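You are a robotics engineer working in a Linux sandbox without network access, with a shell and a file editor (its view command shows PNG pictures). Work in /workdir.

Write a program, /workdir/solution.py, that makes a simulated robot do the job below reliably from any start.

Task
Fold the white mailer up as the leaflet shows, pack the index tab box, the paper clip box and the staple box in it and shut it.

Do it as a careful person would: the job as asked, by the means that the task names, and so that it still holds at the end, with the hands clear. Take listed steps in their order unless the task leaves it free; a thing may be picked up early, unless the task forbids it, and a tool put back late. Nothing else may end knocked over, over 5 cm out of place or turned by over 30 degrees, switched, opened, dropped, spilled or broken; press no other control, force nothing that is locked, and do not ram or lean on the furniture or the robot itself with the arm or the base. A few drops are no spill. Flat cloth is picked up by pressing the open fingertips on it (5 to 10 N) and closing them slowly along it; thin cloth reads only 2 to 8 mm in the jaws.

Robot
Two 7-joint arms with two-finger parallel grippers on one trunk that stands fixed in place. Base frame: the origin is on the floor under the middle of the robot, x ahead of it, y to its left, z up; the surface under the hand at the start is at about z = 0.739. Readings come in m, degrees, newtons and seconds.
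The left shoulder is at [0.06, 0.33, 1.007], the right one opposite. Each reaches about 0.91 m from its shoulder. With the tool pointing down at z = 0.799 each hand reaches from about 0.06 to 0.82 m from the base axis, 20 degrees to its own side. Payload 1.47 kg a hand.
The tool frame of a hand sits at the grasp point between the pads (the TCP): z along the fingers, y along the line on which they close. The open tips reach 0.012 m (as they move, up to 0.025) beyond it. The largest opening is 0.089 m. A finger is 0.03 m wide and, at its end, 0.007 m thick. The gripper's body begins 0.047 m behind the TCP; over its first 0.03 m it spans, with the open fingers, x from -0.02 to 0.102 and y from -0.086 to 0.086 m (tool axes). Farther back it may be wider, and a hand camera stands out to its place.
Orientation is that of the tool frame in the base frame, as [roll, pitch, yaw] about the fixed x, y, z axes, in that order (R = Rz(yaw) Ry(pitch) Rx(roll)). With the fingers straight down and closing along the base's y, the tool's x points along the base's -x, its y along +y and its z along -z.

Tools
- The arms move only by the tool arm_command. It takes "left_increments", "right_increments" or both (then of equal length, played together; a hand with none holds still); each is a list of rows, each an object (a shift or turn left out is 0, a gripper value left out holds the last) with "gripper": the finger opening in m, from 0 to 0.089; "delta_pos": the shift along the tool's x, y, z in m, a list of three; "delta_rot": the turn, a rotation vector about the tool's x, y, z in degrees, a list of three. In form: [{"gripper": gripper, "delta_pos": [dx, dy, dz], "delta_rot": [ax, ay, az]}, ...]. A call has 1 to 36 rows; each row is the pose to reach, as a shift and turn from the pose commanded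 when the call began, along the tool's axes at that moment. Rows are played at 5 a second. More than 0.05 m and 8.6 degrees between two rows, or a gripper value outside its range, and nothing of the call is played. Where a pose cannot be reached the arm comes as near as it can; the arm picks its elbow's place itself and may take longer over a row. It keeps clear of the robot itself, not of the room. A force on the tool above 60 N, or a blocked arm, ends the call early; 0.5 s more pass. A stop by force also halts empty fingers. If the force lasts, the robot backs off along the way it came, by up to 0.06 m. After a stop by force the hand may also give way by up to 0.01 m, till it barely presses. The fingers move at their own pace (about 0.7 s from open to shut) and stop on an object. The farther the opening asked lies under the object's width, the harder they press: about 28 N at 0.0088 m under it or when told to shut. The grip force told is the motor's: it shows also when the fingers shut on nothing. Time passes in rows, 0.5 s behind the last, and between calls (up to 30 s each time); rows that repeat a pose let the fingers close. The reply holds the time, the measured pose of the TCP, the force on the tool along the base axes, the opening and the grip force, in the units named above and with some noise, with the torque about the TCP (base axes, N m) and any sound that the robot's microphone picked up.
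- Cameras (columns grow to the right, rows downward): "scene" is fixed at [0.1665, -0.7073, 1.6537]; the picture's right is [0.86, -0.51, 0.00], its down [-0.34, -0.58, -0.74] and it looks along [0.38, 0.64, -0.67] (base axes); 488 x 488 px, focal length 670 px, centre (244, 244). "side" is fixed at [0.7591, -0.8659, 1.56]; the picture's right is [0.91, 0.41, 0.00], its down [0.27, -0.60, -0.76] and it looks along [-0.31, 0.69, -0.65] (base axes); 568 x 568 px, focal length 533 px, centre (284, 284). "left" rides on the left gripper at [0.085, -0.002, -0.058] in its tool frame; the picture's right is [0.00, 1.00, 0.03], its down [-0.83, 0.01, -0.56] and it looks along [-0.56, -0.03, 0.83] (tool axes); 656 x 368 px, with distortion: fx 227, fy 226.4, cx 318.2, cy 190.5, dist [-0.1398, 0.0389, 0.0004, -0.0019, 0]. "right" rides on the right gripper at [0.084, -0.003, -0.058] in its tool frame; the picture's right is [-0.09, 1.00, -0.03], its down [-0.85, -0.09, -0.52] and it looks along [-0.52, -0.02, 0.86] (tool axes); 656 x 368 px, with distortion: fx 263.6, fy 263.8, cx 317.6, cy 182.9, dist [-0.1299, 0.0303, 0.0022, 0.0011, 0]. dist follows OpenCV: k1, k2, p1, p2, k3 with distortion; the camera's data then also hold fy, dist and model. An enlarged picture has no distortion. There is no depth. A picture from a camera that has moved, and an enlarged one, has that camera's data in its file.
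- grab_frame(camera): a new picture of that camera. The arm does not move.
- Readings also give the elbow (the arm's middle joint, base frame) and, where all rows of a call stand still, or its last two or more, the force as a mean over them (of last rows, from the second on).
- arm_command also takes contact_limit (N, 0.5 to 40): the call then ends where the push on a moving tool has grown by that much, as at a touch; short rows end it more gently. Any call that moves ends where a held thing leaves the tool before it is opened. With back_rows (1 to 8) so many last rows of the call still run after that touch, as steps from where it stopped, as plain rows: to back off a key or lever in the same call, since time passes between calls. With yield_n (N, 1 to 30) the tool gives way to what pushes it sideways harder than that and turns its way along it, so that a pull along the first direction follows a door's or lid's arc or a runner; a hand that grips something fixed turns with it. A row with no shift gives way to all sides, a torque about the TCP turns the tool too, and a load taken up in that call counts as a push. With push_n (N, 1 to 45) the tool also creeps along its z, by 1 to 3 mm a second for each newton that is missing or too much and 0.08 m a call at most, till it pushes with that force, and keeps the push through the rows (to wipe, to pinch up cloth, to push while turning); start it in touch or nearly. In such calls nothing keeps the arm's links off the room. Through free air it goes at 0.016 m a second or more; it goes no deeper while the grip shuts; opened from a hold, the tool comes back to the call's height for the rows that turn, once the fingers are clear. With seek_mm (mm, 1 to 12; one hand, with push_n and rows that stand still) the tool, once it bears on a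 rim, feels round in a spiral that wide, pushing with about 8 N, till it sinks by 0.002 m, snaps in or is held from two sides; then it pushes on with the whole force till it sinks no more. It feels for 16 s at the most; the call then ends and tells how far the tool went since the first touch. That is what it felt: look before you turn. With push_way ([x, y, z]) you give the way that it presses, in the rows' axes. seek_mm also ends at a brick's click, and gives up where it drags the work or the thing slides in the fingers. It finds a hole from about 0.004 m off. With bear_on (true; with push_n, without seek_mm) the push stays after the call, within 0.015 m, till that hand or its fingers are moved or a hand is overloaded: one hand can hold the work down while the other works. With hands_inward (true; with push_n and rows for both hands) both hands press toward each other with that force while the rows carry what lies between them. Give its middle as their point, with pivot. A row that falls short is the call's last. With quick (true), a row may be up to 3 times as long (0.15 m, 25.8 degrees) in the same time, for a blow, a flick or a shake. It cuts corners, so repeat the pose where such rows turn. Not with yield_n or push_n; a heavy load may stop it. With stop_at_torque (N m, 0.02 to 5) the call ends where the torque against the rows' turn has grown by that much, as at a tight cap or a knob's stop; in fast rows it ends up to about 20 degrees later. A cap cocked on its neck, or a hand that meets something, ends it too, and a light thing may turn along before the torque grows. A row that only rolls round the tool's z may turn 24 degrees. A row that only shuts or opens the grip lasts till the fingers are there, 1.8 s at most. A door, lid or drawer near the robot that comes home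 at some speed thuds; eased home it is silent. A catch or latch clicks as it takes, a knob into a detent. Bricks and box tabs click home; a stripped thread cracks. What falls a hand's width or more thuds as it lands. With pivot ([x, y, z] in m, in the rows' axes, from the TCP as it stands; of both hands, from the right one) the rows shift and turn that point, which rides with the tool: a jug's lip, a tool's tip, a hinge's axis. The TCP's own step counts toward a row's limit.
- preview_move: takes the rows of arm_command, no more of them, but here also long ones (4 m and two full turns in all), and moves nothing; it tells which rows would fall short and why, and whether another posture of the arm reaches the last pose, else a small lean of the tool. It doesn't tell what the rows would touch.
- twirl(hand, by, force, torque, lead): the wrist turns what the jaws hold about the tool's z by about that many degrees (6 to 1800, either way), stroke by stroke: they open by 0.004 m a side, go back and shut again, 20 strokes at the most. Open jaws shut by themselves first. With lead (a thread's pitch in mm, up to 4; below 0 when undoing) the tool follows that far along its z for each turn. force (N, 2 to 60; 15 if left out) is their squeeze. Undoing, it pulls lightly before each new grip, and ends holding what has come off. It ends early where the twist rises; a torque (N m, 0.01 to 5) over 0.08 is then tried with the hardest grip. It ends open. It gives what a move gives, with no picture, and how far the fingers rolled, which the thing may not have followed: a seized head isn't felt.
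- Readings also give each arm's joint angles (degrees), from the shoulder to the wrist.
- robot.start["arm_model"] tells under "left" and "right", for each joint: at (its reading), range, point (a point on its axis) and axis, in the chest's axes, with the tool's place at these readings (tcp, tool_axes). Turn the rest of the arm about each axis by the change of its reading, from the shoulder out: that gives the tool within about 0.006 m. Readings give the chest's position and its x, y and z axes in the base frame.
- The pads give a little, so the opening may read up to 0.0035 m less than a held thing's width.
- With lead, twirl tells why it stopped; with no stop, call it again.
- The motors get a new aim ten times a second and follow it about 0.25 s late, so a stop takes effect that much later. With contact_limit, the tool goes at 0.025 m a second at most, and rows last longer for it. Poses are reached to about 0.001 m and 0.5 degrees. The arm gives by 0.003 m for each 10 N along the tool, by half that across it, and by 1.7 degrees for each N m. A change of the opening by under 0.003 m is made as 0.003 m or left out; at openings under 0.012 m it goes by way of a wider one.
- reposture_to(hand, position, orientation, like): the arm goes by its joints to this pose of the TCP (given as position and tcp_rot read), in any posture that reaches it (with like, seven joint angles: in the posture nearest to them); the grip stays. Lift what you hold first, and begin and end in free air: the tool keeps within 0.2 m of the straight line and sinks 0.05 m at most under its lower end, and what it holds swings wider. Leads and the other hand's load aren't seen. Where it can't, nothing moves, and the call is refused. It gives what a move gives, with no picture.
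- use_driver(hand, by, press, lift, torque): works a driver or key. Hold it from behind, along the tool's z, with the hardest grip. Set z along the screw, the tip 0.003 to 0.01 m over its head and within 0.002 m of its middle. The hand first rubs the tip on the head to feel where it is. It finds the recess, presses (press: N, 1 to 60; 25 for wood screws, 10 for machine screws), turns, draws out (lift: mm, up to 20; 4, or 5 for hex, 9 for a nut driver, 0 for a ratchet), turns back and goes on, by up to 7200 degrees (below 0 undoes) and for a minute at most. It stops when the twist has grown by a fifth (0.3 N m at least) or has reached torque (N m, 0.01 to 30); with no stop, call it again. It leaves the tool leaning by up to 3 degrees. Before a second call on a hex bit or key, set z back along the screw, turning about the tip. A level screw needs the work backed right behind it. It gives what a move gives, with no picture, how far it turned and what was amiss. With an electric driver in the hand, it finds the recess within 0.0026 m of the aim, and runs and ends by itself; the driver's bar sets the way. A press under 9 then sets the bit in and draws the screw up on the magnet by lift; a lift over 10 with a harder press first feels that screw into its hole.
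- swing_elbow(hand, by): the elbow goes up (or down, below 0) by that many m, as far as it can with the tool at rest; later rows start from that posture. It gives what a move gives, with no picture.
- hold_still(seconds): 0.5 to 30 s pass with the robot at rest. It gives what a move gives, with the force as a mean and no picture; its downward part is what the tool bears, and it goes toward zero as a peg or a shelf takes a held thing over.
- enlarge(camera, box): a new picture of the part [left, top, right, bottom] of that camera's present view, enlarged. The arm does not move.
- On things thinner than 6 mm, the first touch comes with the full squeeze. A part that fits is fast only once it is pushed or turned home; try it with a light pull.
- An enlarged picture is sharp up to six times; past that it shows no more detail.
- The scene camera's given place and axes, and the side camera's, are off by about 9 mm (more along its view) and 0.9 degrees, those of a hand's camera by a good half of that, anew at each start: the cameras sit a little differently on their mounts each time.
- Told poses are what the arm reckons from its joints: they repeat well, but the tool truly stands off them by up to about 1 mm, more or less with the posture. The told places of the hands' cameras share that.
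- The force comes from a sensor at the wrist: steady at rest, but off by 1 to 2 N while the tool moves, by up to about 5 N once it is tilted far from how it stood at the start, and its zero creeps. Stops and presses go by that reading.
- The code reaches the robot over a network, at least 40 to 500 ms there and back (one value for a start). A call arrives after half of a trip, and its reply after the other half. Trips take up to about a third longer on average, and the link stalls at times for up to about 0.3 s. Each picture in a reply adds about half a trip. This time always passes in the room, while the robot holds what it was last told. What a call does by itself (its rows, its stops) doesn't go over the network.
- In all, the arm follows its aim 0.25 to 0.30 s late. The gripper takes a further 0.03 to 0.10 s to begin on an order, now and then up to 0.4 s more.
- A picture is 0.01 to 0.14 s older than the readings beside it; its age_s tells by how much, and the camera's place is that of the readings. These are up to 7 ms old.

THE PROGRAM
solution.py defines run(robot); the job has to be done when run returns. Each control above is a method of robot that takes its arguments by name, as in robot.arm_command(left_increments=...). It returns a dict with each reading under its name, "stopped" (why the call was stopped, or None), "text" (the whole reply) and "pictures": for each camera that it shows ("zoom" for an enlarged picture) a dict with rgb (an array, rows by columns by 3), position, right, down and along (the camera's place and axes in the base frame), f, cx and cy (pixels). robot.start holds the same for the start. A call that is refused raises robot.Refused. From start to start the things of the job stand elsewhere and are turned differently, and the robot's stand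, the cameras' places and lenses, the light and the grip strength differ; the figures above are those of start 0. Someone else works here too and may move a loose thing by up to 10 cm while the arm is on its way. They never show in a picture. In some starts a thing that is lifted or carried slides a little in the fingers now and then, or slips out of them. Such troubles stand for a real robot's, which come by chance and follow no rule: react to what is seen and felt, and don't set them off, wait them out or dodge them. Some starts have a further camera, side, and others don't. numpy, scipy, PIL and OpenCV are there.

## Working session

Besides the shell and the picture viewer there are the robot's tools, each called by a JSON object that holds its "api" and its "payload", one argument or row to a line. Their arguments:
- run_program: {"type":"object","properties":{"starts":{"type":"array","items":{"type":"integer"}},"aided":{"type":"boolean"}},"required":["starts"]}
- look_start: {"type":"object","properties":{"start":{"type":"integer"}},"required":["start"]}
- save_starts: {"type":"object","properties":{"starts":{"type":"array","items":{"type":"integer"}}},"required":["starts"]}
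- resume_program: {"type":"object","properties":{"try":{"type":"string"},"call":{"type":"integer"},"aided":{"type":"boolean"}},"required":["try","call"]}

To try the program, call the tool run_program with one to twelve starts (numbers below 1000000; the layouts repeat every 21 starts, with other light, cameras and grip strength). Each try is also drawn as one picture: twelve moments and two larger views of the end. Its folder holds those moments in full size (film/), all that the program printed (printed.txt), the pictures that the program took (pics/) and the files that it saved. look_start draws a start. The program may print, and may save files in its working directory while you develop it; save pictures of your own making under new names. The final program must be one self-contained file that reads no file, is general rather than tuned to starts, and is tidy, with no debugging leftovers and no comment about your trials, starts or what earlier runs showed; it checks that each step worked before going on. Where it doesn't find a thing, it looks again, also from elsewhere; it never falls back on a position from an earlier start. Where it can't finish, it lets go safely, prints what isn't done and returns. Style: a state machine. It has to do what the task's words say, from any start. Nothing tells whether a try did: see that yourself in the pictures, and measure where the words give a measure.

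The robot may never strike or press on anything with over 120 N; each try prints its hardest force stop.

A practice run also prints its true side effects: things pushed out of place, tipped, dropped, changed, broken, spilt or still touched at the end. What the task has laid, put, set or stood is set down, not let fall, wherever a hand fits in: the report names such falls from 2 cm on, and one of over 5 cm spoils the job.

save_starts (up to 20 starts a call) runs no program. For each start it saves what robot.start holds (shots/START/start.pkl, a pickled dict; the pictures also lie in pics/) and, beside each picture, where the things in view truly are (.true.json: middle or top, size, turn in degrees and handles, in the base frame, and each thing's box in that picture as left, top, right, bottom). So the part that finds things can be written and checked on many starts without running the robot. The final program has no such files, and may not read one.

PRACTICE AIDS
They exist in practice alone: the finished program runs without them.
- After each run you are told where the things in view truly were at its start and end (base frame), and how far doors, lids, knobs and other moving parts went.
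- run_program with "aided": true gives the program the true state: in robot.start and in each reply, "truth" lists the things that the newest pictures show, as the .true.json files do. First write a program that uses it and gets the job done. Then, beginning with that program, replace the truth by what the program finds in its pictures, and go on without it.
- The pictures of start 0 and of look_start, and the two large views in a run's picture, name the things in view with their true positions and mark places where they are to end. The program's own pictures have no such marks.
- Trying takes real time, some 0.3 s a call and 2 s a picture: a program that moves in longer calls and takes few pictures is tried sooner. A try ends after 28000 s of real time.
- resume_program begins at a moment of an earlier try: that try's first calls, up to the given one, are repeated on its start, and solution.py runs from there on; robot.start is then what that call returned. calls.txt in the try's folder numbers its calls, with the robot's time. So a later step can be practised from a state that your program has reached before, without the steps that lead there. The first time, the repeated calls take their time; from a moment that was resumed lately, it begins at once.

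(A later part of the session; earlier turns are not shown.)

```bash
cd /workdir && cat dev/s1_base.py dev/s2_walls.py dev/s3_side.py; cat dev/mk.sh dev/show.sh dev/all.sh
```

```text
import sys; sys.path.insert(0,'/workdir/dev')
from arm import fk
HAND={1:'left',-1:'right'}
UP=np.array([0,0,1.])
def mir(s,R): return R if s>0 else np.diag([-1,1,1.])@R@np.diag([1,-1,1.])
def wrap(a): return (a+180)%360-180
def ik(h,p,R):
    sg=1 if h=='right' else -1
    d=p-0.25*R[:,2]-SH[h]; a=np.degrees(np.arctan2(d[1],d[0])); best=None
    for q7 in(0,120,-120):
        q=np.array([sg*a,15,0,110,0,60,q7],float)
        for i in range(80):
            p1,R1,J,_=fk(h,q); e=np.r_[p-p1,Rot.from_matrix(R@R1.T).as_rotvec()]
            J=J.copy(); J[:,2]=0
            dq=J.T@np.linalg.solve(J@J.T+1e-4*np.eye(6),e); q+=np.degrees(dq)*min(1,0.3/max(abs(dq).max(),1e-9))
            if np.linalg.norm(e)<1e-4: break
        q[6]=(q[6]+180)%360-180
        c=np.linalg.norm(e)*1e4+abs(q[4])
        if best is None or c<best[0]: best=(c,q)
    return best[1]
def jump(b,h,pose):
    q=ik(h,pose[0],pose[1])
    r=b.r.reposture_to(hand=h,position=[float(v) for v in pose[0]],orientation=Rot.from_matrix(pose[1]).as_euler('xyz',degrees=True).tolist(),like=q.tolist())
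    b.last=r; b.note(r); b.n+=1; b.sync(h); b.log('#%d t=%.1f jump'%(b.n,r['time']),h,fmt((b.meas(h)[0]-pose[0])*1000),np.round(r[h+'_joint angles']),r['stopped'] or '')
def fly(b,**paths):
    b.play({h:b.path(h,p,0.045,8) for h,p in paths.items()})
    for h in paths: b.sync(h)
def press(b,m,h,xy,R,N=30,g=0):
    w=b.cmd[h][1].T@unit(give(b,h,[0,0,-1]))
    z=0.003+0.0155*abs(R[2,0])+0.005*abs(R[2,1])
    b.go(h,m.P([*xy,z+0.002],R,g),m.P([*xy,z-0.001],R,g),step=0.012)
    b.play({h:[(*b.cmd[h],g)]*6},push_n=N,push_way=w.tolist(),bear_on=True)
def release(b,h,up=0.03):
    p=b.cmd[h][0]+give(b,h,b.F(h))
    b.go(h,(p,),(p+[0,0,up],)); b.sync(h)
def cage(b,m,goal):
    yaw=np.degrees(np.arctan2(m.R[1,0],m.R[0,0])); turn=wrap(goal[2]-yaw)
    if turn>150: turn-=360
    opts=[]
    for sx in(1,-1):
        for sy in(1,-1):
            dev=wrap(yaw+np.degrees(np.arctan2(sy*0.066,sx*0.152))-90)
            if abs(dev)<72: t=np.clip(dev+turn,-72,72)-dev; opts.append((abs(turn-t)+0.01*max(abs(dev),abs(dev+t)),sx,sy,t))
    _,sx,sy,t=min(opts)
    o0=m.o.copy(); o1=np.array([goal[0],goal[1],m.o[2]]); spec={}
    for h,k in(('left',1),('right',-1)):
        c=np.array([k*sx,k*sy,0.]); d=(o0+o1)/2+rot('z',yaw+t/2)@(c*[0.15,0.065,0])-SH[h]
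        az=-45*sx*sy; az+=180*round((np.degrees(np.arctan2(d[1],d[0]))-yaw-t/2-az)/180)
        spec[h]=(c*np.array([0.153,0.067,0]),c*0.008,edge_pose(m,ori(az,6,np.degrees(np.arctan2(c[1],c[0]))),c,0.06))
    fly(b,**{h:[P(p+e+UP*0.1),P(p+e+UP*0.02)] for h,(p,e,P) in spec.items()})
    pts={h:[P(p+e+UP*0.004),P(p+e),P(p)] for h,(p,e,P) in spec.items()}
    n=int(max(abs(t)/5,np.linalg.norm(o1-o0)/0.015))+1
    for u in np.arange(1,n+1)/n:
        m.o=o0+(o1-o0)*u; m.R=rot('z',yaw+t*u)
        for h,(p,e,P) in spec.items(): pts[h].append(P(p))
    b.go2(pts['left'],pts['right'])
    fly(b,**{h:[P(p+e/2),P(p+e+UP*0.08)] for h,(p,e,P) in spec.items()})
    b.log(b.T['white mailer']['centre'],b.T['white mailer']['yaw'],'wanted',yaw+t)
    return abs(turn-t)<3
def edge_pose(m,R,d,g):
    """Poses of the outer finger's pad edge; d points from the hinge to the free edge."""
    off=(0,g/2*np.sign(R[:,1]@d),0)
    return lambda p: m.P(p,R,g,off)
class Stroke:
    def __init__(s,b,m,h,hinge,d,L,az,N,sag=0,g=0.06,lean=4.2):
        s.__dict__.update(locals()); s.hinge=np.array([*hinge,0.]); s.d=np.array([*d,0.])
        s.P=edge_pose(m,ori(az,lean,az+90*np.sign(C(az)*d[1]-S(az)*d[0])),s.d,g)
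    def at(s,u,z): return s.P(s.hinge+s.d*u+UP*z)
    def hover(s,z=0.02): return s.at(s.L+0.007,z)
    def Q(s,a,n):
        r=s.d*C(a)+UP*S(a); t=UP*C(a)-s.d*S(a); F=s.m.R@(-r*n+t*min(0.2,a*0.017)/s.L)
        p=s.P(s.hinge+r*(s.L-0.00017*n-s.sag*(a/30)**2))
        return (p[0]+give(s.b,s.h,F),p[1],s.g)
    def pry(s,top):
        b,h,N=s.b,s.h,s.N; F0=b.F(h)
        b.go(h,s.hover(0.008),s.hover(0.002),s.hover(-0.0003))
        for i in range(6):
            if (b.F(h)-F0)[2]>1.2: break
            s.hinge[2]-=0.0007; b.go(h,s.hover(-0.0003))
        s.hinge[2]-=0.0005
        b.go(h,s.Q(0,0),s.Q(0,N/2),s.Q(0,N))
        for i in range(2):
            f=(b.F(h)-F0)@s.m.R@s.d
            if abs(f-N)<0.2*N: break
            s.L-=np.clip((N-f)*0.00065,-0.003,0.003); b.go(h,s.Q(0,N))
        b.go(h,*[s.Q(top*u,N*min(1,1.3-top*u/80)) for u in(.05,.12,.22,.34,.48,.64,.82,1)])
        if np.linalg.norm(b.F(h)-F0)<0.8: raise Stop()
        b.go(h,s.Q(top*.85,N*.4),s.Q(top*.65,N/4),s.Q(top*.5,0),s.at(s.L+0.008,s.L*S(top*.45)),s.at(s.L+0.008,s.L*S(top*.45)+0.03))
    def E(s,a,D,press=0.002):
        r=s.d*C(a)+UP*S(a)
        return s.P(s.hinge+r*s.L-(UP+s.d*0.09 if a<85 else r)*D-s.d*press+UP*0.0015)
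def lean_ori(s,lean,to=0): return mir(s,ori(180+to,lean,to))
def ear(b,m,s,f,wall,top,start=-14):
    """f=+1: back ear, -1: front ear"""
    h=HAND[s]; X=np.array([1.,0,0]); M=np.array([s,1,1]); u=np.array([0,f*C(wall),S(wall)]); n=np.array([0,-f*S(wall),C(wall)])
    def Q(e,rho=0.037,gap=0):
        R=rot('x',np.interp(e,[0,50,115,170],[10,0,0,0] if f<0 else [-10,0,2,24]))@ori(-90,45,0); o=X*S(e)-n*C(e)
        p=np.array([.0905,f*.054,0])+u*0.008+(X*C(e)+n*S(e))*rho+o*(0.0155*abs(R[:,0]@o)+0.0055*abs(R[:,1]@o)+0.0015+gap); p[2]=0.011+0.05*C(wall)*max(0,S(e))
        return m.P(p*M,mir(s,R))
    R=mir(s,ori(-90,45,0))
    if start<20: fly(b,**{h:[m.P([s*0.17,f*0.02,0.03],R),m.P([s*0.17,f*0.09,0.03],R),m.P([s*0.145,f*0.095,0.02],R)]})
    else: fly(b,**{h:[m.P([s*0.15,f*0.02,0.03],R)]})
    b.go(h,Q(start,gap=0.01),*[Q(e) for e in np.linspace(start,top,int((top-start)/15)+1)],Q(top))
    b.go(h,*[Q(e) for e in np.linspace(top-15,110,3)],m.P([s*0.09,0,0.03],R),m.P([s*0.14,0,0.035],R))
def pinch_ears(b,m,s):
    h=HAND[s]; R=ori(-90,10,-90); P=lambda x,z,g: m.P([s*x,0.001,z],R,g)
    fly(b,**{h:[m.P([s*0.17,-0.01,0.08],mir(s,ori(-90,30,0))),m.P([s*0.15,-0.015,0.09],R,0.05),m.P([s*0.098,-0.01,0.085],R,0.05)]})
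    b.go(h,P(0.098,0.05,0.05),P(0.098,0.02,0.05)); b.sync(h)
    b.go(h,P(0.094,0.02,0.02),P(0.0905,0.02,0),P(0.0905,0.02,0)); b.pic(h)
    for z in(.016,.012,.008,.005): b.go(h,P(0.0905,z,0))
    b.go(h,P(0.0905,0.008,0),P(0.0905,0.008,0.03),P(0.0905,0.0125,0.03)); b.pic(h)
    b.go(h,P(0.0905,0.0125,0),P(0.0905,0.0125,0))
    b.go(h,P(0.0905,0.005,0),step=0.004)
    w=b.cmd[h][1].T@unit(give(b,h,[0,0,-1]))
    b.play({h:[(*b.cmd[h],0)]*6},push_n=25,push_way=w.tolist(),bear_on=True)
def lid_back(b,m,s):
    h=HAND[s]; R=ori(-90)
    fly(b,**{h:[m.P([s*0.17,-0.04,0.1],lean_ori(s,30)),m.P([s*0.15,-0.05,0.16],R),m.P([s*0.05,-0.045,0.155],R)]})
    b.go(h,m.P([s*0.05,0.05,0.155],R),m.P([s*0.05,0.11,0.125],R))
    fly(b,**{h:[m.P([s*0.05,0.0,0.14],R),m.P([s*0.2,-0.02,0.12],R)]})
def sweep(b,m,h,y0,f,L,keys,N):
    hinge=np.array([0,y0,0.0015]); d=np.array([0,f,0.])
    def Q(a,x,D,lean,out=0,press=0):
        R=rot('x',-f*lean)@ori(180,out,0); r=d*C(a)+UP*S(a); ax=d*S(lean)+UP*C(lean); side=d*C(lean)-UP*S(lean)
        return m.P(hinge+[x,0,0]+r*L-(ax if a<90-lean else r)*D+side*(0.0055-press)+0.0015*(d*S(a)-UP*C(a)),R)
    a0,x0,D0,l0,o0,_=keys[0]
    q=Q(a0,x0,D0-0.06,l0,o0,-0.015)
    fly(b,**{h:[(q[0],q[1],b.g[h]),q,Q(a0,x0,D0-0.003,l0,o0,-0.012)]})
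    b.go(h,*[Q(*k) for k in keys],step=0.04)
    w=b.cmd[h][1].T@unit(give(b,h,m.R@(-UP-0.4*d)))
    b.play({h:[(*b.cmd[h],0)]*7},push_n=N,push_way=w.tolist())
    b.cmd[h]=(b.cmd[h][0]-give(b,h,b.F(h)),b.cmd[h][1])
    return Q
def long_walls(b,m,N=24):
    RH=ori(-90,35,0); k=Stroke(b,m,'right',(-0.04,-0.054),(0,-1),0.065,180,12)
    fly(b,left=[m.P([0.0,0.022,0.03],RH)],right=[k.hover(0.08),k.hover()])
    press(b,m,'left',(0.0,0.022),RH)
    k.pry(48)
    release(b,'left')
    RH=ori(-90,45,0); k2=Stroke(b,m,'right',(0.104,0.054),(0,1),0.155,160,5,0,0.08,3)
    fly(b,left=[m.P([0.148,0,0.04],RH),m.P([0.148,0,0.03],RH)],right=[k.hover(0.07),k2.hover(0.07),k2.hover()])
    press(b,m,'left',(0.148,0),RH)
    k2.pry(45)
    Q=sweep(b,m,'right',0.054,1,0.157,[(a,0.112,0.018,25,10,0) for a in(12,18,26,35,45,55,65,77,89,101)]+[(112,.105,.025,25,5,0),(122,.075,.04,22,0,0),(129,.045,.07,17,0,0),(135,.02,.103,10,0,0),(146,.02,.106,5,0,0)],N)
    b.look('side',m.o+[0,0,0.05],0.36)
    b.go('right',Q(150,.02,.106,5),Q(135,.02,.103,10),Q(129,.045,.07,17),Q(122,.075,.04,22),Q(112,.105,.025,25,5),*[Q(a,.112,.018,25,10) for a in(100,88,76,70)],Q(70,.112,-.1,15,0))
    b.sync('right')
    fly(b,right=[m.P([0.05,-0.05,0.25],ori(180)),m.P([0,-0.135,0.12],ori(180))])
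    Q=sweep(b,m,'right',-0.054,-1,0.065,[(a,-.03,0.012,8,0,0.002) for a in np.linspace(14,146,12)],N)
    b.go('right',*[Q(a,-.03,.012,8) for a in(150,130,110,95,80,70)],Q(70,-.03,-.03,8)); b.sync('right')
    b.look('side',m.o+[0,0,0.05],0.36)
def side_up(b,m,s,top=95):
    h=HAND[s]
    k=Stroke(b,m,h,(s*0.162,-0.025),(s,0),0.070,-90,8)
    fly(b,**{h:[k.hover(0.08),k.hover()]})
    k.pry(55)
    k=Stroke(b,m,h,(s*0.093,-0.005),(s,0),0.139,-90,8)
    E=lambda a: k.E(a,0.015,0.004)
    b.go(h,k.hover(0.004),k.hover(0.001),*[E(a) for a in(6,9,12,18,26,35,45)])
    b.go(h,*[E(a) for a in np.linspace(55,top,6)])
    b.go(h,*[E(a) for a in(90,75,60,48)],k.at(0.125,0.1))
def see(b,m,s): b.look('scene',m.o+m.R@[s*0.07,0.0,0.05],0.26)
def roll_pose(m,s,al,be,lean,r=0.055,g=None,y=-0.004):
    T=np.array([0.093,0.0015])+0.0655*np.array([C(al),S(al)]); w=np.interp(be-al,[0,100,180],[10,25,80])+al
    n=np.array([S(be),-C(be)]); ey=np.array([-C(lean),S(lean)]); ez=np.array([S(lean),C(lean)])
    I=T+0.0065*np.array([C(w),S(w)])+r*np.array([C(be),S(be)])+n*(0.0015+0.005*max(0,-n@ey))
    if g is None:
        no=np.array([S(al),-C(al)]); g=max((I-T)@ey+0.0015,((T-I)@no+0.0015)/-(ey@no))
    return edge_pose(m,mir(s,ori(-90,lean,0)),np.array([-s,0,0.]),g)([s*I[0],y,I[1]])
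def roll(b,m,s):
    h=HAND[s]; Q=lambda *a,**k: roll_pose(m,s,*a,**k)
    fly(b,**{h:[m.P([s*0.21,-0.004,0.08],mir(s,ori(-90,25,0)),0)]})
    b.go(h,*[Q(a,be,l,g=0) for a,be,l in((35,55,25),(48,78,25),(62,98,25),(76,118,22),(87,135,16),(88,152,9),(88,168,2))])
    b.go(h,*[Q(88,168,2,g=g) for g in(0.02,0.04,0.06,0.08,0.08)],Q(89,176,8,g=0.08),Q(90,186,12,g=0.08)); see(b,m,s)
    b.go(h,Q(90,188,12,g=0.066),Q(90,198,10),Q(90,210,8,0.052)); see(b,m,s)
    b.go(h,Q(90,225,4,0.048),Q(90,240,0,0.044)); see(b,m,s)
    b.go(h,Q(90,255,0,0.041)); b.pic(h)
    p=Q(90,270,0,0.04); b.go(h,p,p); b.pic(h)
    b.go(h,(None,None,0.0)); see(b,m,s); b.pic(h)
def chain(s,al,tw,be,r,y=-0.004):
    p=np.array([0.093,0.0015])+0.0655*np.array([C(al),S(al)])+0.0065*np.array([C(al+tw),S(al+tw)])+r*np.array([C(be),S(be)])
    return np.array([s*p[0],y,p[1]])
def toggle(b,m,s,F=26):
    h=HAND[s]
    G=lambda al,tw,be,r,g: m.P(chain(s,al,tw,be,r),mir(s,ori(-90,90-be,0)),g)
    fly(b,**{h:[G(35,2,55,0.095,0.06),G(35,2,55,0.08,0.05)]})
    b.go(h,G(35,2,55,0.01,0.05),G(35,2,55,0.008,0.01),G(35,2,55,0.008,0),G(35,2,55,0.008,0),step=0.02); b.pic(h)
    p,R,g=G(50,15,112,0.008,0); b.go(h,G(42,10,80,0.008,0),(p,R,g)); d=-m.R@[s*C(50),0,S(50)]
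    for f in(10,18,26,32): b.go(h,(p+give(b,h,d*f)+d*f*0.0001,),step=0.004)
    b.pic(h)
    b.go(h,G(45,25,92,0.008,0),step=0.008); b.go(h,G(45,25,92,0.008,0.03),G(45,25,92,0.08,0.03))
#!/bin/bash
# usage: dev/mk.sh < experiment body
cat /workdir/dev/lib.py /workdir/dev/s[0-9]_*.py - > /workdir/solution.py; python3 -m py_compile /workdir/solution.py
#!/bin/bash
cd /workdir; d=$(ls -d runs/* | tail -1); echo $d $(date +%T); sed -E "s/\['stops so far: [0-9]+'\]//; s/; the commanded pose is now the measured one//g; s/ +/ /g" $d/log.txt | tail -n ${2:-60} | cut -c1-${1:-330}; rm -f /tmp/m.png; cp $d/sheet.png /tmp/m.png 2>/dev/null
#!/bin/bash
# usage: all.sh N pattern : grep the last N runs' logs
cd /workdir; for d in $(ls -d runs/* | tail -$1); do echo $d; grep -E "$2" $d/log.txt | sed -E "s/\['stops so far: [0-9]+'\]//; s/; the commanded pose is now the measured one//g; s/ +/ /g" | tail -n ${4:-40} | cut -c1-${3:-200}; done
```

```bash
cd /workdir && cat dev/clr.py dev/geo.py dev/arm.py; cat solution.py; ls runs | tail -20
```

```text
import numpy as np, cv2
from lib import *
def poly(pts,step=0.003):
    P=np.array(pts,float); out=[]
    for a,b in zip(P,np.roll(P,-1,0)):
        n=int(np.linalg.norm(b-a)/0.0015)+1; out+=[a+(b-a)*t for t in np.arange(n)/n]
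    c=(P*1e4).astype(np.float32)
    out+=[(x,y) for x in np.arange(P[:,0].min(),P[:,0].max(),step) for y in np.arange(P[:,1].min(),P[:,1].max(),step) if cv2.pointPolygonTest(c,(x*1e4,y*1e4),False)>0]
    return np.c_[np.array(out),np.zeros(len(out))]
def rc(x0,x1,y0,y1): return poly([(x0,y0),(x1,y0),(x1,y1),(x0,y1)])
PAN={'base':(None,None,None,rc(-.093,.093,-.054,.054)),'fw':('base',(0,-.054,0),(-1,0,0),rc(-.0905,.0905,-.119,-.054)),'bw':('base',(0,.054,0),(1,0,0),rc(-.0905,.0905,.054,.1195)),
 'l':('bw',(0,.1195,0),(1,0,0),rc(-.0825,.0825,.1195,.2233)),'tf':('l',(0,.2233,0),(1,0,0),poly([(-.077,.2233),(.077,.2233),(.077,.263),(.071,.277),(.057,.283),(-.057,.283),(-.071,.277),(-.077,.263)]))}
for s,k in((1,'r'),(-1,'l')):
    M=np.array([s,1,1]); ax=(0,-s,0)
    for f,w in((-1,'f'),(1,'b')): PAN[k+w+'e']=(w+'w',(s*.0905,0,0),ax,poly([(.0905,.0565),(.141,.0565),(.141,.101),(.116,.116),(.0905,.118)])*[s,f,1])
    PAN[k+'ow']=('base',(s*.093,0,0),ax,rc(.093,.1585,-.055,.055)*M); PAN[k+'wt']=(k+'ow',(s*.1585,0,0),ax,rc(.1585,.165,-.052,.052)*M); PAN[k+'iw']=(k+'wt',(s*.165,0,0),ax,rc(.165,.231,-.051,.051)*M)
    PAN[k+'lw']=('l',(s*.0825,0,0),ax,poly([(.0825,.121),(.103,.127),(.12,.138),(.132,.152),(.137,.165),(.137,.197),(.0825,.217)])*M)
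def pose(k,A):
    par,o,ax,_=PAN[k]
    if par is None: return np.eye(3),np.array([0,0,.0015])
    R,t=pose(par,A); r=rv(ax,A.get(k,0)); o=np.array(o); return R@r,t+R@(o-r@o)
def cloud(A): return {k:PAN[k][3]@pose(k,A)[0].T+pose(k,A)[1] for k in PAN}
def boxes(g):
    t=tipz(g); B=[]
    def add(n,x0,x1,y0,y1,z0,z1,R=np.eye(3)): B.append((n,np.array([x0+x1,y0+y1,z0+z1])/2,abs(np.array([x1-x0,y1-y0,z1-z0]))/2,R))
    for s in(1,-1):
        add('plate',-.0155,.0155,s*g/2,s*(g/2+.0055),t-.04,t); add('rib',-.008,.008,s*g/2,s*(g/2+.013),t-.04,t-.012)
        add('link',-.012,.012,s*g/2,s*(g/2+.022),t-.06,t-.04); add('link',-.016,.016,s*g/4,s*(.052+g*.38),-.08,t-.058)
    add('body',-.022,.022,-.045,.045,-.077,-.047); add('body',-.037,.037,-.05,.05,-.15,-.077); add('block',-.056,0,-.02,.02,-.12,-.08); add('wrist',-.042,.042,-.042,.042,-.26,-.15)
    add('cam',.0775,.1125,-.0175,.0175,-.0905,-.0555,rot('y',-33)); add('rod',.02,.1,-.006,.006,-.111,-.099,rot('y',-42))
    return B
def clear(A,p,R,g,skip=(),n=3,C=None):
    out={}
    for k,P in (C or cloud(A)).items():
        Q=(P-p)@R
        for nm,c,e,r in boxes(g):
            if (nm,k) in skip or (nm,'*') in skip: continue
            d=abs((Q-c)@r)-e; v=(np.linalg.norm(np.maximum(d,0),axis=1)+np.minimum(d.max(1),0)).min()-.0015
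            out[nm+'/'+k]=min(v,out.get(nm+'/'+k,9))
    for nm,c,e,r in boxes(g): out[nm+'/desk']=min(out.get(nm+'/desk',9),(p+R@c)[2]-abs((R@r)[2])@e)
    return sorted((round(v*1000,1),k) for k,v in out.items())[:n]
def tcp(tip,R,g=0,off=(0,0,0)): return np.array(tip)-R@(np.array(off)+[0,0,tipz(g)])
def show(l): return ' '.join('%s:%.0f'%(k,v) for v,k in l)
import numpy as np, cv2
def proj(c,P):
    d=np.asarray(P)-c['position']; z=d@c['along']; x=(d@c['right'])/z; y=(d@c['down'])/z
    if c.get('dist') is not None:
        k1,k2,p1,p2,k3=c['dist']; r=x*x+y*y; k=1+r*(k1+r*(k2+r*k3))
        x,y=x*k+2*p1*x*y+p2*(r+2*x*x),y*k+p1*(r+2*y*y)+2*p2*x*y
    return np.stack([c['cx']+c['f']*x,c['cy']+c.get('fy',c['f'])*y],-1)
def rect(c,o,ex,ey,xr,yr,res):
    X,Y=np.meshgrid(np.arange(xr[0],xr[1],res),np.arange(yr[1],yr[0],-res))
    uv=(proj(c,np.array(o)+X[...,None]*np.array(ex)+Y[...,None]*np.array(ey))-0.5).astype(np.float32)
    return cv2.remap(c['rgb'],uv[...,0],uv[...,1],cv2.INTER_CUBIC)
def grid(im,xr,yr,res,step=0.01,lab=2):
    im=im.copy(); o=im.copy()
    for i in range(int(np.ceil(xr[0]/step)),int(xr[1]/step)+1):
        u=int(round((i*step-xr[0])/res)); cv2.line(o,(u,0),(u,im.shape[0]),(255,0,0) if i%5==0 else (0,0,255),1)
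    for i in range(int(np.ceil(yr[0]/step)),int(yr[1]/step)+1):
        v=int(round((yr[1]-i*step)/res)); cv2.line(o,(0,v),(im.shape[1],v),(255,0,0) if i%5==0 else (0,0,255),1)
    im=cv2.addWeighted(im,0.75,o,0.25,0)
    for i in range(int(np.ceil(xr[0]/step)),int(xr[1]/step)+1):
        if i%lab==0: cv2.putText(im,str(int(round(i*step*1000))),(int((i*step-xr[0])/res)-8,12),0,0.35,(255,255,0),1)
    for i in range(int(np.ceil(yr[0]/step)),int(yr[1]/step)+1):
        if i%lab==0: cv2.putText(im,str(int(round(i*step*1000))),(0,int((yr[1]-i*step)/res)+4),0,0.35,(255,255,0),1)
    return im
import numpy as np, pickle
from scipy.spatial.transform import Rotation as Rot
AM=pickle.load(open('/workdir/shots/12/start.pkl','rb'))['arm_model']
def rodr(a,t):
    K=np.array([[0,-a[2],a[1]],[a[2],0,-a[0]],[-a[1],a[0],0]]); return np.eye(3)+np.sin(t)*K+(1-np.cos(t))*K@K
def fk(h,q):
    M=AM[h]; R=np.eye(3); t=np.array([0,0,1.007]); P=[];A=[]
    for p,a,q0,qq in zip(M['point'],M['axis'],M['at'],q):
        p=np.array(p);a=np.array(a)/np.linalg.norm(a); P.append(R@p+t);A.append(R@a)
        r=rodr(a,np.radians(qq-q0)); t=t+R@(p-r@p); R=R@r
    p=R@np.array(M['tcp'])+t; Rt=R@np.array(M['tool_axes']).T
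    P=np.array(P);A=np.array(A)
    return p,Rt,np.vstack([np.cross(A,p-P).T,A.T]),P
import numpy as np, cv2, pickle, os, time
from scipy.spatial.transform import Rotation as Rot, Slerp
H=('left','right')
def rot(ax,d): return Rot.from_euler(ax,d,degrees=True).as_matrix()
def rv(v,d): v=np.array(v,float); return Rot.from_rotvec(v/np.linalg.norm(v)*np.radians(d)).as_matrix()
def unit(v): v=np.array(v,float); return v/np.linalg.norm(v)
def frame(z,x):
    z=unit(z); x=np.array(x,float); x=unit(x-z*(x@z)); return np.column_stack([x,np.cross(z,x),z])
DOWN=frame([0,0,-1],[-1,0,0])
def tipz(g):
    y=0.035465-(0.0889-g)/2
    return 0.012+np.sqrt(0.055**2-y*y)-0.042039
SH={'left':np.array([0.06,0.33,1.007]),'right':np.array([0.06,-0.33,1.007])}
def split(h,p,R):
    z=R[:,2]; ax=np.cross([0,0,-1],z); n=np.linalg.norm(ax); w=ax/max(n,1e-9)*np.arctan2(n,-z[2])
    x=Rot.from_rotvec(-w).apply(R[:,0]); d=p-0.2*z-SH[h]; a=np.degrees(np.arctan2(d[1],d[0]))
    az=(np.degrees(np.arctan2(x[1],x[0]))-a+180)%360-180+a
    return np.array([np.degrees(w[0]),np.degrees(w[1]),az])
def join(v): return Rot.from_rotvec([v[0],v[1],0],degrees=True).as_matrix()@rot('z',v[2]+180)@DOWN
def fmt(v): return ' '.join('%.1f'%x for x in v)
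class Stop(Exception): pass
class Bot:
    def __init__(s,robot):
        s.r=robot; s.last=robot.start; s.cmd={}; s.g={}
        for h in H: s.sync(h); s.g[h]=float(np.clip(s.last[h+'_opening'],0,0.089)); s.g[h]=0. if s.g[h]<0.004 else s.g[h]
        s.T={}; s.was={}; s.note(s.last); s.n=0; s.shots=[]; s.rec=[]; s.f=open('log.txt','w')
    def log(s,*a): print(*a,file=s.f,flush=True)
    def note(s,r):
        s.seen=[]
        for t in r.get('truth',[]): k=t['name'].replace('white mailer ',''); s.T[k]=t; s.seen.append(k)
    def meas(s,h): return np.array(s.last[h+'_position']),Rot.from_euler('xyz',s.last[h+'_tcp_rot'],degrees=True).as_matrix()
    def sync(s,h): s.cmd[h]=s.meas(h)
    def F(s,h): return np.array(s.last[h+'_ft_force'])
    def ang(s): return ' '.join('%s=%.0f'%(''.join(w[0] for w in k.split()),s.T[k]['now']) for k in sorted(s.seen) if abs(s.T[k].get('now',0)-s.was.get(k,0))>1.5 and not s.was.update({k:s.T[k]['now']}))
    def rows(s,h,path):
        p0,R0=s.cmd[h]
        return [dict(delta_pos=(R0.T@(p-p0)).tolist(),delta_rot=Rot.from_matrix(R0.T@R).as_rotvec(degrees=True).tolist(),gripper=float(g)) for p,R,g in path]
    def play(s,paths,**kw):
        n=max(len(p) for p in paths.values())
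        paths={h:p+[p[-1]]*(n-len(p)) for h,p in paths.items()}
        for i in range(0,n,36):
            r=s.r.arm_command(**{h+'_increments':s.rows(h,p[i:i+36]) for h,p in paths.items()},**kw)
            s.last=r; s.note(r); s.n+=1
            extra=[l for l in r['text'].split('\n') if not l.startswith(('left_','right_','chest','time','left joints','right joints','stops so far'))]
            extra=' '.join(extra)
            for u,v in(('the force on the tool changed by as much as was asked','TOUCH'),("; the commanded pose now lies on the row's line, as far along as the tool got",''),('hand out of reach, approached as far as the arm can','SHORT'),(' (1 is at the shoulder)','')): extra=extra.replace(u,v)
            msg=''
            for h,p in paths.items():
                q=p[i:i+36][-1]; s.cmd[h]=(q[0],q[1]); s.g[h]=q[2]
                m=s.meas(h); e=m[0]-q[0]; s.rec.append(dict(h=h,cmd=q,meas=m,F=r[h+'_ft_force'],M=r[h+'_wrist_torque'],q=r[h+'_joint angles'],kw=kw,n=s.n,stopped=r['stopped']))
                msg+=' %s(%s) e(%s) F(%s)'%(h[0].upper(),fmt(s.m.tip(h)*1000 if hasattr(s,'m') else m[0]*1000),fmt(e*1000),fmt(r[h+'_ft_force']))+(' o%.1f'%(r[h+'_opening']*1000) if r[h+'_opening']>0.0005 else '')
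                if r['stopped'] or 'push_n' in kw or 'yield_n' in kw or np.linalg.norm(e)>0.025: s.sync(h)
            s.log('#%d t=%.1f'%(s.n,r['time']),msg,extra,'|',s.ang())
            if r['stopped'] and 'contact_limit' not in kw: raise Stop()
            if r['stopped']: break
        return r
    def line(s,h,a,b,step=0.03,turn=7):
        A,B=split(h,a[0],a[1]),split(h,b[0],b[1])
        n=int(max(np.linalg.norm(b[0]-a[0])/step,np.linalg.norm(B-A)/turn))+1
        while True:
            out=[(a[0]+(b[0]-a[0])*t,join(A+(B-A)*t),b[2]) for t in np.arange(0,n+1)/n]
            if max(Rot.from_matrix(p[1].T@q[1]).magnitude() for p,q in zip(out,out[1:]))*57.3<8.3: return out[1:]
            n+=1
    def path(s,h,pts,step=0.03,turn=7):
        a=(*s.cmd[h],s.g[h]); out=[]
        for q in pts:
            q=tuple(q)+(None,)*(3-len(q))
            b=(a[0] if q[0] is None else np.array(q[0],float),a[1] if q[1] is None else q[1],a[2] if q[2] is None else q[2])
            out+=s.line(h,a,b,step,turn); a=b
        return out
    def go(s,h,*pts,step=0.03,turn=7,**kw): return s.play({h:s.path(h,pts,step,turn)},**kw)
    def go2(s,L,R,step=0.03,turn=7,**kw): return s.play({'left':s.path('left',L,step,turn),'right':s.path('right',R,step,turn)},**kw)
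    def pic(s,cam,keep=True):
        r=s.r.grab_frame(camera=cam); s.note(r); s.n+=1; p=r['pictures'][cam]
        if keep: s.shots.append(p['rgb'])
        return p
    def zoom(s,cam,box,keep=True):
        r=s.r.enlarge(camera=cam,box=[int(v) for v in box]); s.note(r); s.n+=1; p=r['pictures']['zoom']
        if keep: s.shots.append(p['rgb'])
        return p
    def look(s,cam,P,size=0.3):
        c=s.r.start['pictures'].get(cam) if cam in s.r.start.get('pictures',{}) else None
        if c is None:
            if not hasattr(s,'cams'): s.cams={}
            if cam not in s.cams: s.cams[cam]=s.pic(cam,False)
            c=s.cams[cam]
        d=np.array(P)-c['position']; z=d@c['along']; u=c['cx']+c['f']*(d@c['right'])/z; v=c['cy']+c['f']*(d@c['down'])/z; w=c['f']*size/2/z
        n=c['rgb'].shape[0]; u=np.clip(u,w,n-w); v=np.clip(v,w,n-w)
        p=s.zoom(cam,[u-w,v-w,u+w,v+w]); s.log('  pic',len(s.shots)-1,s.ang()); return p
    def sheet(s,name='sheet.png',w=400,cols=4):
        if not s.shots: return
        ims=[]
        for i,a in enumerate(s.shots):
            k=w/max(a.shape[:2]); b=np.zeros((max(int(x.shape[0]*w/max(x.shape[:2]))+1 for x in s.shots),w,3),np.uint8); a=cv2.resize(a,None,fx=k,fy=k,interpolation=cv2.INTER_AREA)[:w,:w]
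            a=(255*np.clip(a/np.percentile(a,99.5),0,1)**0.8).astype(np.uint8)
            b[:a.shape[0],:a.shape[1]]=a; cv2.putText(b,str(i),(5,20),0,0.7,(255,255,0),2); ims.append(b)
        cols=min(cols,len(ims))
        while len(ims)%cols: ims.append(ims[0]*0)
        cv2.imwrite(name,np.vstack([np.hstack(ims[i:i+cols]) for i in range(0,len(ims),cols)])[:,:,::-1])
class Box:
    """Mailer frame helper; z=0 is the desk top."""
    def __init__(s,b,z=None):
        s.b=b; b.m=s; t=b.T['white mailer']; s.o=np.array(t['centre'][:2]+[t['foot_top_z'][0] if z is None else z]); s.R=rot('z',t['yaw'])
    def P(s,tip,R,g=0,off=(0,0,0)):
        Rw=s.R@R
        return (s.o+s.R@np.array(tip,float)-Rw@(np.array(off)+[0,0,tipz(g)]),Rw,g)
    def tip(s,h,off=(0,0,0)):
        p,R=s.b.meas(h); return s.R.T@(p+R@(np.array(off)+[0,0,tipz(s.b.last[h+'_opening'])])-s.o)
    def way(s,h,d): return (s.b.cmd[h][1].T@s.R@unit(d)).tolist()
def S(a): return np.sin(np.radians(a))
def C(a): return np.cos(np.radians(a))
def ori(az,lean=0,to=0):
    """Camera side towards azimuth az; the wrist leans by lean degrees towards azimuth to."""
    return rv([-S(to),C(to),0],lean)@rot('z',az+180)@DOWN
def run(robot):
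    b=Bot(robot)
    try: ex(b)
    except Stop: b.look('scene',b.m.o,0.4); b.look('side',b.m.o,0.4)
    finally: b.sheet(); pickle.dump(b.rec,open('rec.pkl','wb'))
import sys; sys.path.insert(0,'/workdir/dev')
from arm import fk
KJ=np.array([1800,1500,900,900,1000,900,800.])
def give(b,h,F):
    """Command offset that makes the hand exert F (base axes)."""
    J=fk(h,b.last[h+'_joint angles'])[2][:3]
    return (J/KJ)@J.T@F+0.00026*np.array(F)
def hold(b,m,h,xy,R,g=0,N=20):
    b.go(h,m.P([*xy,0.025],R,g)); b.go(h,m.P([*xy,-0.01],R,g),contact_limit=3)
    p=b.cmd[h][0]; b.go(h,(p+give(b,h,[0,0,-N])-[0,0,0.001],),step=0.005)
import sys; sys.path.insert(0,'/workdir/dev')
from arm import fk
HAND={1:'left',-1:'right'}
UP=np.array([0,0,1.])
def mir(s,R): return R if s>0 else np.diag([-1,1,1.])@R@np.diag([1,-1,1.])
def wrap(a): return (a+180)%360-180
def ik(h,p,R):
    sg=1 if h=='right' else -1
    d=p-0.25*R[:,2]-SH[h]; a=np.degrees(np.arctan2(d[1],d[0])); best=None
    for q7 in(0,120,-120):
        q=np.array([sg*a,15,0,110,0,60,q7],float)
        for i in range(80):
            p1,R1,J,_=fk(h,q); e=np.r_[p-p1,Rot.from_matrix(R@R1.T).as_rotvec()]
            J=J.copy(); J[:,2]=0
            dq=J.T@np.linalg.solve(J@J.T+1e-4*np.eye(6),e); q+=np.degrees(dq)*min(1,0.3/max(abs(dq).max(),1e-9))
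            if np.linalg.norm(e)<1e-4: break
        q[6]=(q[6]+180)%360-180
        c=np.linalg.norm(e)*1e4+abs(q[4])
        if best is None or c<best[0]: best=(c,q)
    return best[1]
def jump(b,h,pose):
    q=ik(h,pose[0],pose[1])
    r=b.r.reposture_to(hand=h,position=[float(v) for v in pose[0]],orientation=Rot.from_matrix(pose[1]).as_euler('xyz',degrees=True).tolist(),like=q.tolist())
    b.last=r; b.note(r); b.n+=1; b.sync(h); b.log('#%d t=%.1f jump'%(b.n,r['time']),h,fmt((b.meas(h)[0]-pose[0])*1000),np.round(r[h+'_joint angles']),r['stopped'] or '')
def fly(b,**paths):
    b.play({h:b.path(h,p,0.045,8) for h,p in paths.items()})
    for h in paths: b.sync(h)
def press(b,m,h,xy,R,N=30,g=0):
    w=b.cmd[h][1].T@unit(give(b,h,[0,0,-1]))
    z=0.003+0.0155*abs(R[2,0])+0.005*abs(R[2,1])
    b.go(h,m.P([*xy,z+0.002],R,g),m.P([*xy,z-0.001],R,g),step=0.012)
    b.play({h:[(*b.cmd[h],g)]*6},push_n=N,push_way=w.tolist(),bear_on=True)
def release(b,h,up=0.03):
    p=b.cmd[h][0]+give(b,h,b.F(h))
    b.go(h,(p,),(p+[0,0,up],)); b.sync(h)
def cage(b,m,goal):
    yaw=np.degrees(np.arctan2(m.R[1,0],m.R[0,0])); turn=wrap(goal[2]-yaw)
    if turn>150: turn-=360
    opts=[]
    for sx in(1,-1):
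        for sy in(1,-1):
            dev=wrap(yaw+np.degrees(np.arctan2(sy*0.066,sx*0.152))-90)
            if abs(dev)<72: t=np.clip(dev+turn,-72,72)-dev; opts.append((abs(turn-t)+0.01*max(abs(dev),abs(dev+t)),sx,sy,t))
    _,sx,sy,t=min(opts)
    o0=m.o.copy(); o1=np.array([goal[0],goal[1],m.o[2]]); spec={}
    for h,k in(('left',1),('right',-1)):
        c=np.array([k*sx,k*sy,0.]); d=(o0+o1)/2+rot('z',yaw+t/2)@(c*[0.15,0.065,0])-SH[h]
        az=-45*sx*sy; az+=180*round((np.degrees(np.arctan2(d[1],d[0]))-yaw-t/2-az)/180)
        spec[h]=(c*np.array([0.153,0.067,0]),c*0.008,edge_pose(m,ori(az,6,np.degrees(np.arctan2(c[1],c[0]))),c,0.06))
    fly(b,**{h:[P(p+e+UP*0.1),P(p+e+UP*0.02)] for h,(p,e,P) in spec.items()})
    pts={h:[P(p+e+UP*0.004),P(p+e),P(p)] for h,(p,e,P) in spec.items()}
    n=int(max(abs(t)/5,np.linalg.norm(o1-o0)/0.015))+1
    for u in np.arange(1,n+1)/n:
        m.o=o0+(o1-o0)*u; m.R=rot('z',yaw+t*u)
        for h,(p,e,P) in spec.items(): pts[h].append(P(p))
    b.go2(pts['left'],pts['right'])
    fly(b,**{h:[P(p+e/2),P(p+e+UP*0.08)] for h,(p,e,P) in spec.items()})
    b.log(b.T['white mailer']['centre'],b.T['white mailer']['yaw'],'wanted',yaw+t)
    return abs(turn-t)<3
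def edge_pose(m,R,d,g):
    """Poses of the outer finger's pad edge; d points from the hinge to the free edge."""
    off=(0,g/2*np.sign(R[:,1]@d),0)
    return lambda p: m.P(p,R,g,off)
class Stroke:
    def __init__(s,b,m,h,hinge,d,L,az,N,sag=0,g=0.06,lean=4.2):
        s.__dict__.update(locals()); s.hinge=np.array([*hinge,0.]); s.d=np.array([*d,0.])
        s.P=edge_pose(m,ori(az,lean,az+90*np.sign(C(az)*d[1]-S(az)*d[0])),s.d,g)
    def at(s,u,z): return s.P(s.hinge+s.d*u+UP*z)
    def hover(s,z=0.02): return s.at(s.L+0.007,z)
    def Q(s,a,n):
        r=s.d*C(a)+UP*S(a); t=UP*C(a)-s.d*S(a); F=s.m.R@(-r*n+t*min(0.2,a*0.017)/s.L)
        p=s.P(s.hinge+r*(s.L-0.00017*n-s.sag*(a/30)**2))
        return (p[0]+give(s.b,s.h,F),p[1],s.g)
    def pry(s,top):
        b,h,N=s.b,s.h,s.N; F0=b.F(h)
        b.go(h,s.hover(0.008),s.hover(0.002),s.hover(-0.0003))
        for i in range(6):
            if (b.F(h)-F0)[2]>1.2: break
            s.hinge[2]-=0.0007; b.go(h,s.hover(-0.0003))
        s.hinge[2]-=0.0005
        b.go(h,s.Q(0,0),s.Q(0,N/2),s.Q(0,N))
        for i in range(2):
            f=(b.F(h)-F0)@s.m.R@s.d
            if abs(f-N)<0.2*N: break
            s.L-=np.clip((N-f)*0.00065,-0.003,0.003); b.go(h,s.Q(0,N))
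        b.go(h,*[s.Q(top*u,N*min(1,1.3-top*u/80)) for u in(.05,.12,.22,.34,.48,.64,.82,1)])
        if np.linalg.norm(b.F(h)-F0)<0.8: raise Stop()
        b.go(h,s.Q(top*.85,N*.4),s.Q(top*.65,N/4),s.Q(top*.5,0),s.at(s.L+0.008,s.L*S(top*.45)),s.at(s.L+0.008,s.L*S(top*.45)+0.03))
    def E(s,a,D,press=0.002):
        r=s.d*C(a)+UP*S(a)
        return s.P(s.hinge+r*s.L-(UP+s.d*0.09 if a<85 else r)*D-s.d*press+UP*0.0015)
def lean_ori(s,lean,to=0): return mir(s,ori(180+to,lean,to))
def ear(b,m,s,f,wall,top,start=-14):
    """f=+1: back ear, -1: front ear"""
    h=HAND[s]; X=np.array([1.,0,0]); M=np.array([s,1,1]); u=np.array([0,f*C(wall),S(wall)]); n=np.array([0,-f*S(wall),C(wall)])
    def Q(e,rho=0.037,gap=0):
        R=rot('x',np.interp(e,[0,50,115,170],[10,0,0,0] if f<0 else [-10,0,2,24]))@ori(-90,45,0); o=X*S(e)-n*C(e)
        p=np.array([.0905,f*.054,0])+u*0.008+(X*C(e)+n*S(e))*rho+o*(0.0155*abs(R[:,0]@o)+0.0055*abs(R[:,1]@o)+0.0015+gap); p[2]=0.011+0.05*C(wall)*max(0,S(e))
        return m.P(p*M,mir(s,R))
    R=mir(s,ori(-90,45,0))
    if start<20: fly(b,**{h:[m.P([s*0.17,f*0.02,0.03],R),m.P([s*0.17,f*0.09,0.03],R),m.P([s*0.145,f*0.095,0.02],R)]})
    else: fly(b,**{h:[m.P([s*0.15,f*0.02,0.03],R)]})
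    b.go(h,Q(start,gap=0.01),*[Q(e) for e in np.linspace(start,top,int((top-start)/15)+1)],Q(top))
    b.go(h,*[Q(e) for e in np.linspace(top-15,110,3)],m.P([s*0.09,0,0.03],R),m.P([s*0.14,0,0.035],R))
def pinch_ears(b,m,s):
    h=HAND[s]; R=ori(-90,10,-90); P=lambda x,z,g: m.P([s*x,0.001,z],R,g)
    fly(b,**{h:[m.P([s*0.17,-0.01,0.08],mir(s,ori(-90,30,0))),m.P([s*0.15,-0.015,0.09],R,0.05),m.P([s*0.098,-0.01,0.085],R,0.05)]})
    b.go(h,P(0.098,0.05,0.05),P(0.098,0.02,0.05)); b.sync(h)
    b.go(h,P(0.094,0.02,0.02),P(0.0905,0.02,0),P(0.0905,0.02,0)); b.pic(h)
    for z in(.016,.012,.008,.005): b.go(h,P(0.0905,z,0))
    b.go(h,P(0.0905,0.008,0),P(0.0905,0.008,0.03),P(0.0905,0.0125,0.03)); b.pic(h)
    b.go(h,P(0.0905,0.0125,0),P(0.0905,0.0125,0))
    b.go(h,P(0.0905,0.005,0),step=0.004)
    w=b.cmd[h][1].T@unit(give(b,h,[0,0,-1]))
    b.play({h:[(*b.cmd[h],0)]*6},push_n=25,push_way=w.tolist(),bear_on=True)
def lid_back(b,m,s):
    h=HAND[s]; R=ori(-90)
    fly(b,**{h:[m.P([s*0.17,-0.04,0.1],lean_ori(s,30)),m.P([s*0.15,-0.05,0.16],R),m.P([s*0.05,-0.045,0.155],R)]})
    b.go(h,m.P([s*0.05,0.05,0.155],R),m.P([s*0.05,0.11,0.125],R))
    fly(b,**{h:[m.P([s*0.05,0.0,0.14],R),m.P([s*0.2,-0.02,0.12],R)]})
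def sweep(b,m,h,y0,f,L,keys,N):
    hinge=np.array([0,y0,0.0015]); d=np.array([0,f,0.])
    def Q(a,x,D,lean,out=0,press=0):
        R=rot('x',-f*lean)@ori(180,out,0); r=d*C(a)+UP*S(a); ax=d*S(lean)+UP*C(lean); side=d*C(lean)-UP*S(lean)
        return m.P(hinge+[x,0,0]+r*L-(ax if a<90-lean else r)*D+side*(0.0055-press)+0.0015*(d*S(a)-UP*C(a)),R)
    a0,x0,D0,l0,o0,_=keys[0]
    q=Q(a0,x0,D0-0.06,l0,o0,-0.015)
    fly(b,**{h:[(q[0],q[1],b.g[h]),q,Q(a0,x0,D0-0.003,l0,o0,-0.012)]})
    b.go(h,*[Q(*k) for k in keys],step=0.04)
    w=b.cmd[h][1].T@unit(give(b,h,m.R@(-UP-0.4*d)))
    b.play({h:[(*b.cmd[h],0)]*7},push_n=N,push_way=w.tolist())
    b.cmd[h]=(b.cmd[h][0]-give(b,h,b.F(h)),b.cmd[h][1])
    return Q
def long_walls(b,m,N=24):
    RH=ori(-90,35,0); k=Stroke(b,m,'right',(-0.04,-0.054),(0,-1),0.065,180,12)
    fly(b,left=[m.P([0.0,0.022,0.03],RH)],right=[k.hover(0.08),k.hover()])
    press(b,m,'left',(0.0,0.022),RH)
    k.pry(48)
    release(b,'left')
    RH=ori(-90,45,0); k2=Stroke(b,m,'right',(0.104,0.054),(0,1),0.155,160,5,0,0.08,3)
    fly(b,left=[m.P([0.148,0,0.04],RH),m.P([0.148,0,0.03],RH)],right=[k.hover(0.07),k2.hover(0.07),k2.hover()])
    press(b,m,'left',(0.148,0),RH)
    k2.pry(45)
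    Q=sweep(b,m,'right',0.054,1,0.157,[(a,0.112,0.018,25,10,0) for a in(12,18,26,35,45,55,65,77,89,101)]+[(112,.105,.025,25,5,0),(122,.075,.04,22,0,0),(129,.045,.07,17,0,0),(135,.02,.103,10,0,0),(146,.02,.106,5,0,0)],N)
    b.look('side',m.o+[0,0,0.05],0.36)
    b.go('right',Q(150,.02,.106,5),Q(135,.02,.103,10),Q(129,.045,.07,17),Q(122,.075,.04,22),Q(112,.105,.025,25,5),*[Q(a,.112,.018,25,10) for a in(100,88,76,70)],Q(70,.112,-.1,15,0))
    b.sync('right')
    fly(b,right=[m.P([0.05,-0.05,0.25],ori(180)),m.P([0,-0.135,0.12],ori(180))])
    Q=sweep(b,m,'right',-0.054,-1,0.065,[(a,-.03,0.012,8,0,0.002) for a in np.linspace(14,146,12)],N)
    b.go('right',*[Q(a,-.03,.012,8) for a in(150,130,110,95,80,70)],Q(70,-.03,-.03,8)); b.sync('right')
    b.look('side',m.o+[0,0,0.05],0.36)
def side_up(b,m,s,top=95):
    h=HAND[s]
    k=Stroke(b,m,h,(s*0.162,-0.025),(s,0),0.070,-90,8)
    fly(b,**{h:[k.hover(0.08),k.hover()]})
    k.pry(55)
    k=Stroke(b,m,h,(s*0.093,-0.005),(s,0),0.139,-90,8)
    E=lambda a: k.E(a,0.015,0.004)
    b.go(h,k.hover(0.004),k.hover(0.001),*[E(a) for a in(6,9,12,18,26,35,45)])
    b.go(h,*[E(a) for a in np.linspace(55,top,6)])
    b.go(h,*[E(a) for a in(90,75,60,48)],k.at(0.125,0.1))
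def see(b,m,s): b.look('scene',m.o+m.R@[s*0.07,0.0,0.05],0.26)
def roll_pose(m,s,al,be,lean,r=0.055,g=None,y=-0.004):
    T=np.array([0.093,0.0015])+0.0655*np.array([C(al),S(al)]); w=np.interp(be-al,[0,100,180],[10,25,80])+al
    n=np.array([S(be),-C(be)]); ey=np.array([-C(lean),S(lean)]); ez=np.array([S(lean),C(lean)])
    I=T+0.0065*np.array([C(w),S(w)])+r*np.array([C(be),S(be)])+n*(0.0015+0.005*max(0,-n@ey))
    if g is None:
        no=np.array([S(al),-C(al)]); g=max((I-T)@ey+0.0015,((T-I)@no+0.0015)/-(ey@no))
    return edge_pose(m,mir(s,ori(-90,lean,0)),np.array([-s,0,0.]),g)([s*I[0],y,I[1]])
def roll(b,m,s):
    h=HAND[s]; Q=lambda *a,**k: roll_pose(m,s,*a,**k)
    fly(b,**{h:[m.P([s*0.21,-0.004,0.08],mir(s,ori(-90,25,0)),0)]})
    b.go(h,*[Q(a,be,l,g=0) for a,be,l in((35,55,25),(48,78,25),(62,98,25),(76,118,22),(87,135,16),(88,152,9),(88,168,2))])
    b.go(h,*[Q(88,168,2,g=g) for g in(0.02,0.04,0.06,0.08,0.08)],Q(89,176,8,g=0.08),Q(90,186,12,g=0.08)); see(b,m,s)
    b.go(h,Q(90,188,12,g=0.066),Q(90,198,10),Q(90,210,8,0.052)); see(b,m,s)
    b.go(h,Q(90,225,4,0.048),Q(90,240,0,0.044)); see(b,m,s)
    b.go(h,Q(90,255,0,0.041)); b.pic(h)
    p=Q(90,270,0,0.04); b.go(h,p,p); b.pic(h)
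    b.go(h,(None,None,0.0)); see(b,m,s); b.pic(h)
def chain(s,al,tw,be,r,y=-0.004):
    p=np.array([0.093,0.0015])+0.0655*np.array([C(al),S(al)])+0.0065*np.array([C(al+tw),S(al+tw)])+r*np.array([C(be),S(be)])
    return np.array([s*p[0],y,p[1]])
def toggle(b,m,s,F=26):
    h=HAND[s]
    G=lambda al,tw,be,r,g: m.P(chain(s,al,tw,be,r),mir(s,ori(-90,90-be,0)),g)
    fly(b,**{h:[G(35,2,55,0.095,0.06),G(35,2,55,0.08,0.05)]})
    b.go(h,G(35,2,55,0.01,0.05),G(35,2,55,0.008,0.01),G(35,2,55,0.008,0),G(35,2,55,0.008,0),step=0.02); b.pic(h)
    p,R,g=G(50,15,112,0.008,0); b.go(h,G(42,10,80,0.008,0),(p,R,g)); d=-m.R@[s*C(50),0,S(50)]
    for f in(10,18,26,32): b.go(h,(p+give(b,h,d*f)+d*f*0.0001,),step=0.004)
    b.pic(h)
    b.go(h,G(45,25,92,0.008,0),step=0.008); b.go(h,G(45,25,92,0.008,0.03),G(45,25,92,0.08,0.03))
def ex(b):
    b.pic('scene',False); m=Box(b); b.g['left']=0.06
    toggle(b,m,1); see(b,m,1)
019_start16
020_start16
021_start16
022_start16
023_start16
024_start16
025_start16
026_start16
027_start16
028_start16
029_start16
030_start16
031_start16
032_start16
033_start1
033_start3
033_start8
034_start16
035_start16
036_start16
```

```bash
cd /workdir && dev/show.sh 200 20
```

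```text
runs/036_start16 17:56:12
#2 t=143.2 L(198.2 -4.2 108.8) e(0.2 0.4 0.3) F(-0.1 0.5 0.0) o50.0 | lbe=88 lfe=82 rfe=85 riw=19 row=37 rwt=2
#3 t=146.5 L(156.9 -4.9 49.6) e(1.0 0.5 0.3) F(-0.8 4.1 3.6) o3.2 | rbe=90 row=36
#5 t=149.2 L(134.8 -4.2 65.4) e(0.2 -0.2 0.6) F(-2.5 1.4 1.1) o2.7 | riw=47 row=51 rwt=14
#6 t=150.3 L(134.7 -4.5 65.2) e(2.6 4.4 5.0) F(0.7 7.4 9.7) o3.2 | rwt=16
#7 t=151.4 L(134.7 -4.6 64.8) e(4.4 8.3 8.2) F(-2.6 12.9 16.6) o3.2 | rwt=18
#8 t=152.5 L(132.9 -4.6 62.1) e(6.0 10.3 9.2) F(1.1 14.8 17.0) o3.2 | riw=4 row=47 rwt=64
#9 t=153.6 L(130.7 -4.5 59.0) e(7.2 11.2 8.8) F(3.9 15.3 16.5) o3.2 | riw=-28 rwt=97
#11 t=155.7 L(140.6 -4.5 61.6) e(0.5 -0.7 -0.1) F(-0.2 -0.1 -0.3) o2.7 | riw=-3 row=43 rwt=52
#12 t=157.4 L(138.5 -4.6 133.8) e(0.6 -0.3 -0.1) F(0.1 0.1 -0.3) o29.9 | rwt=49
 pic 2 
```

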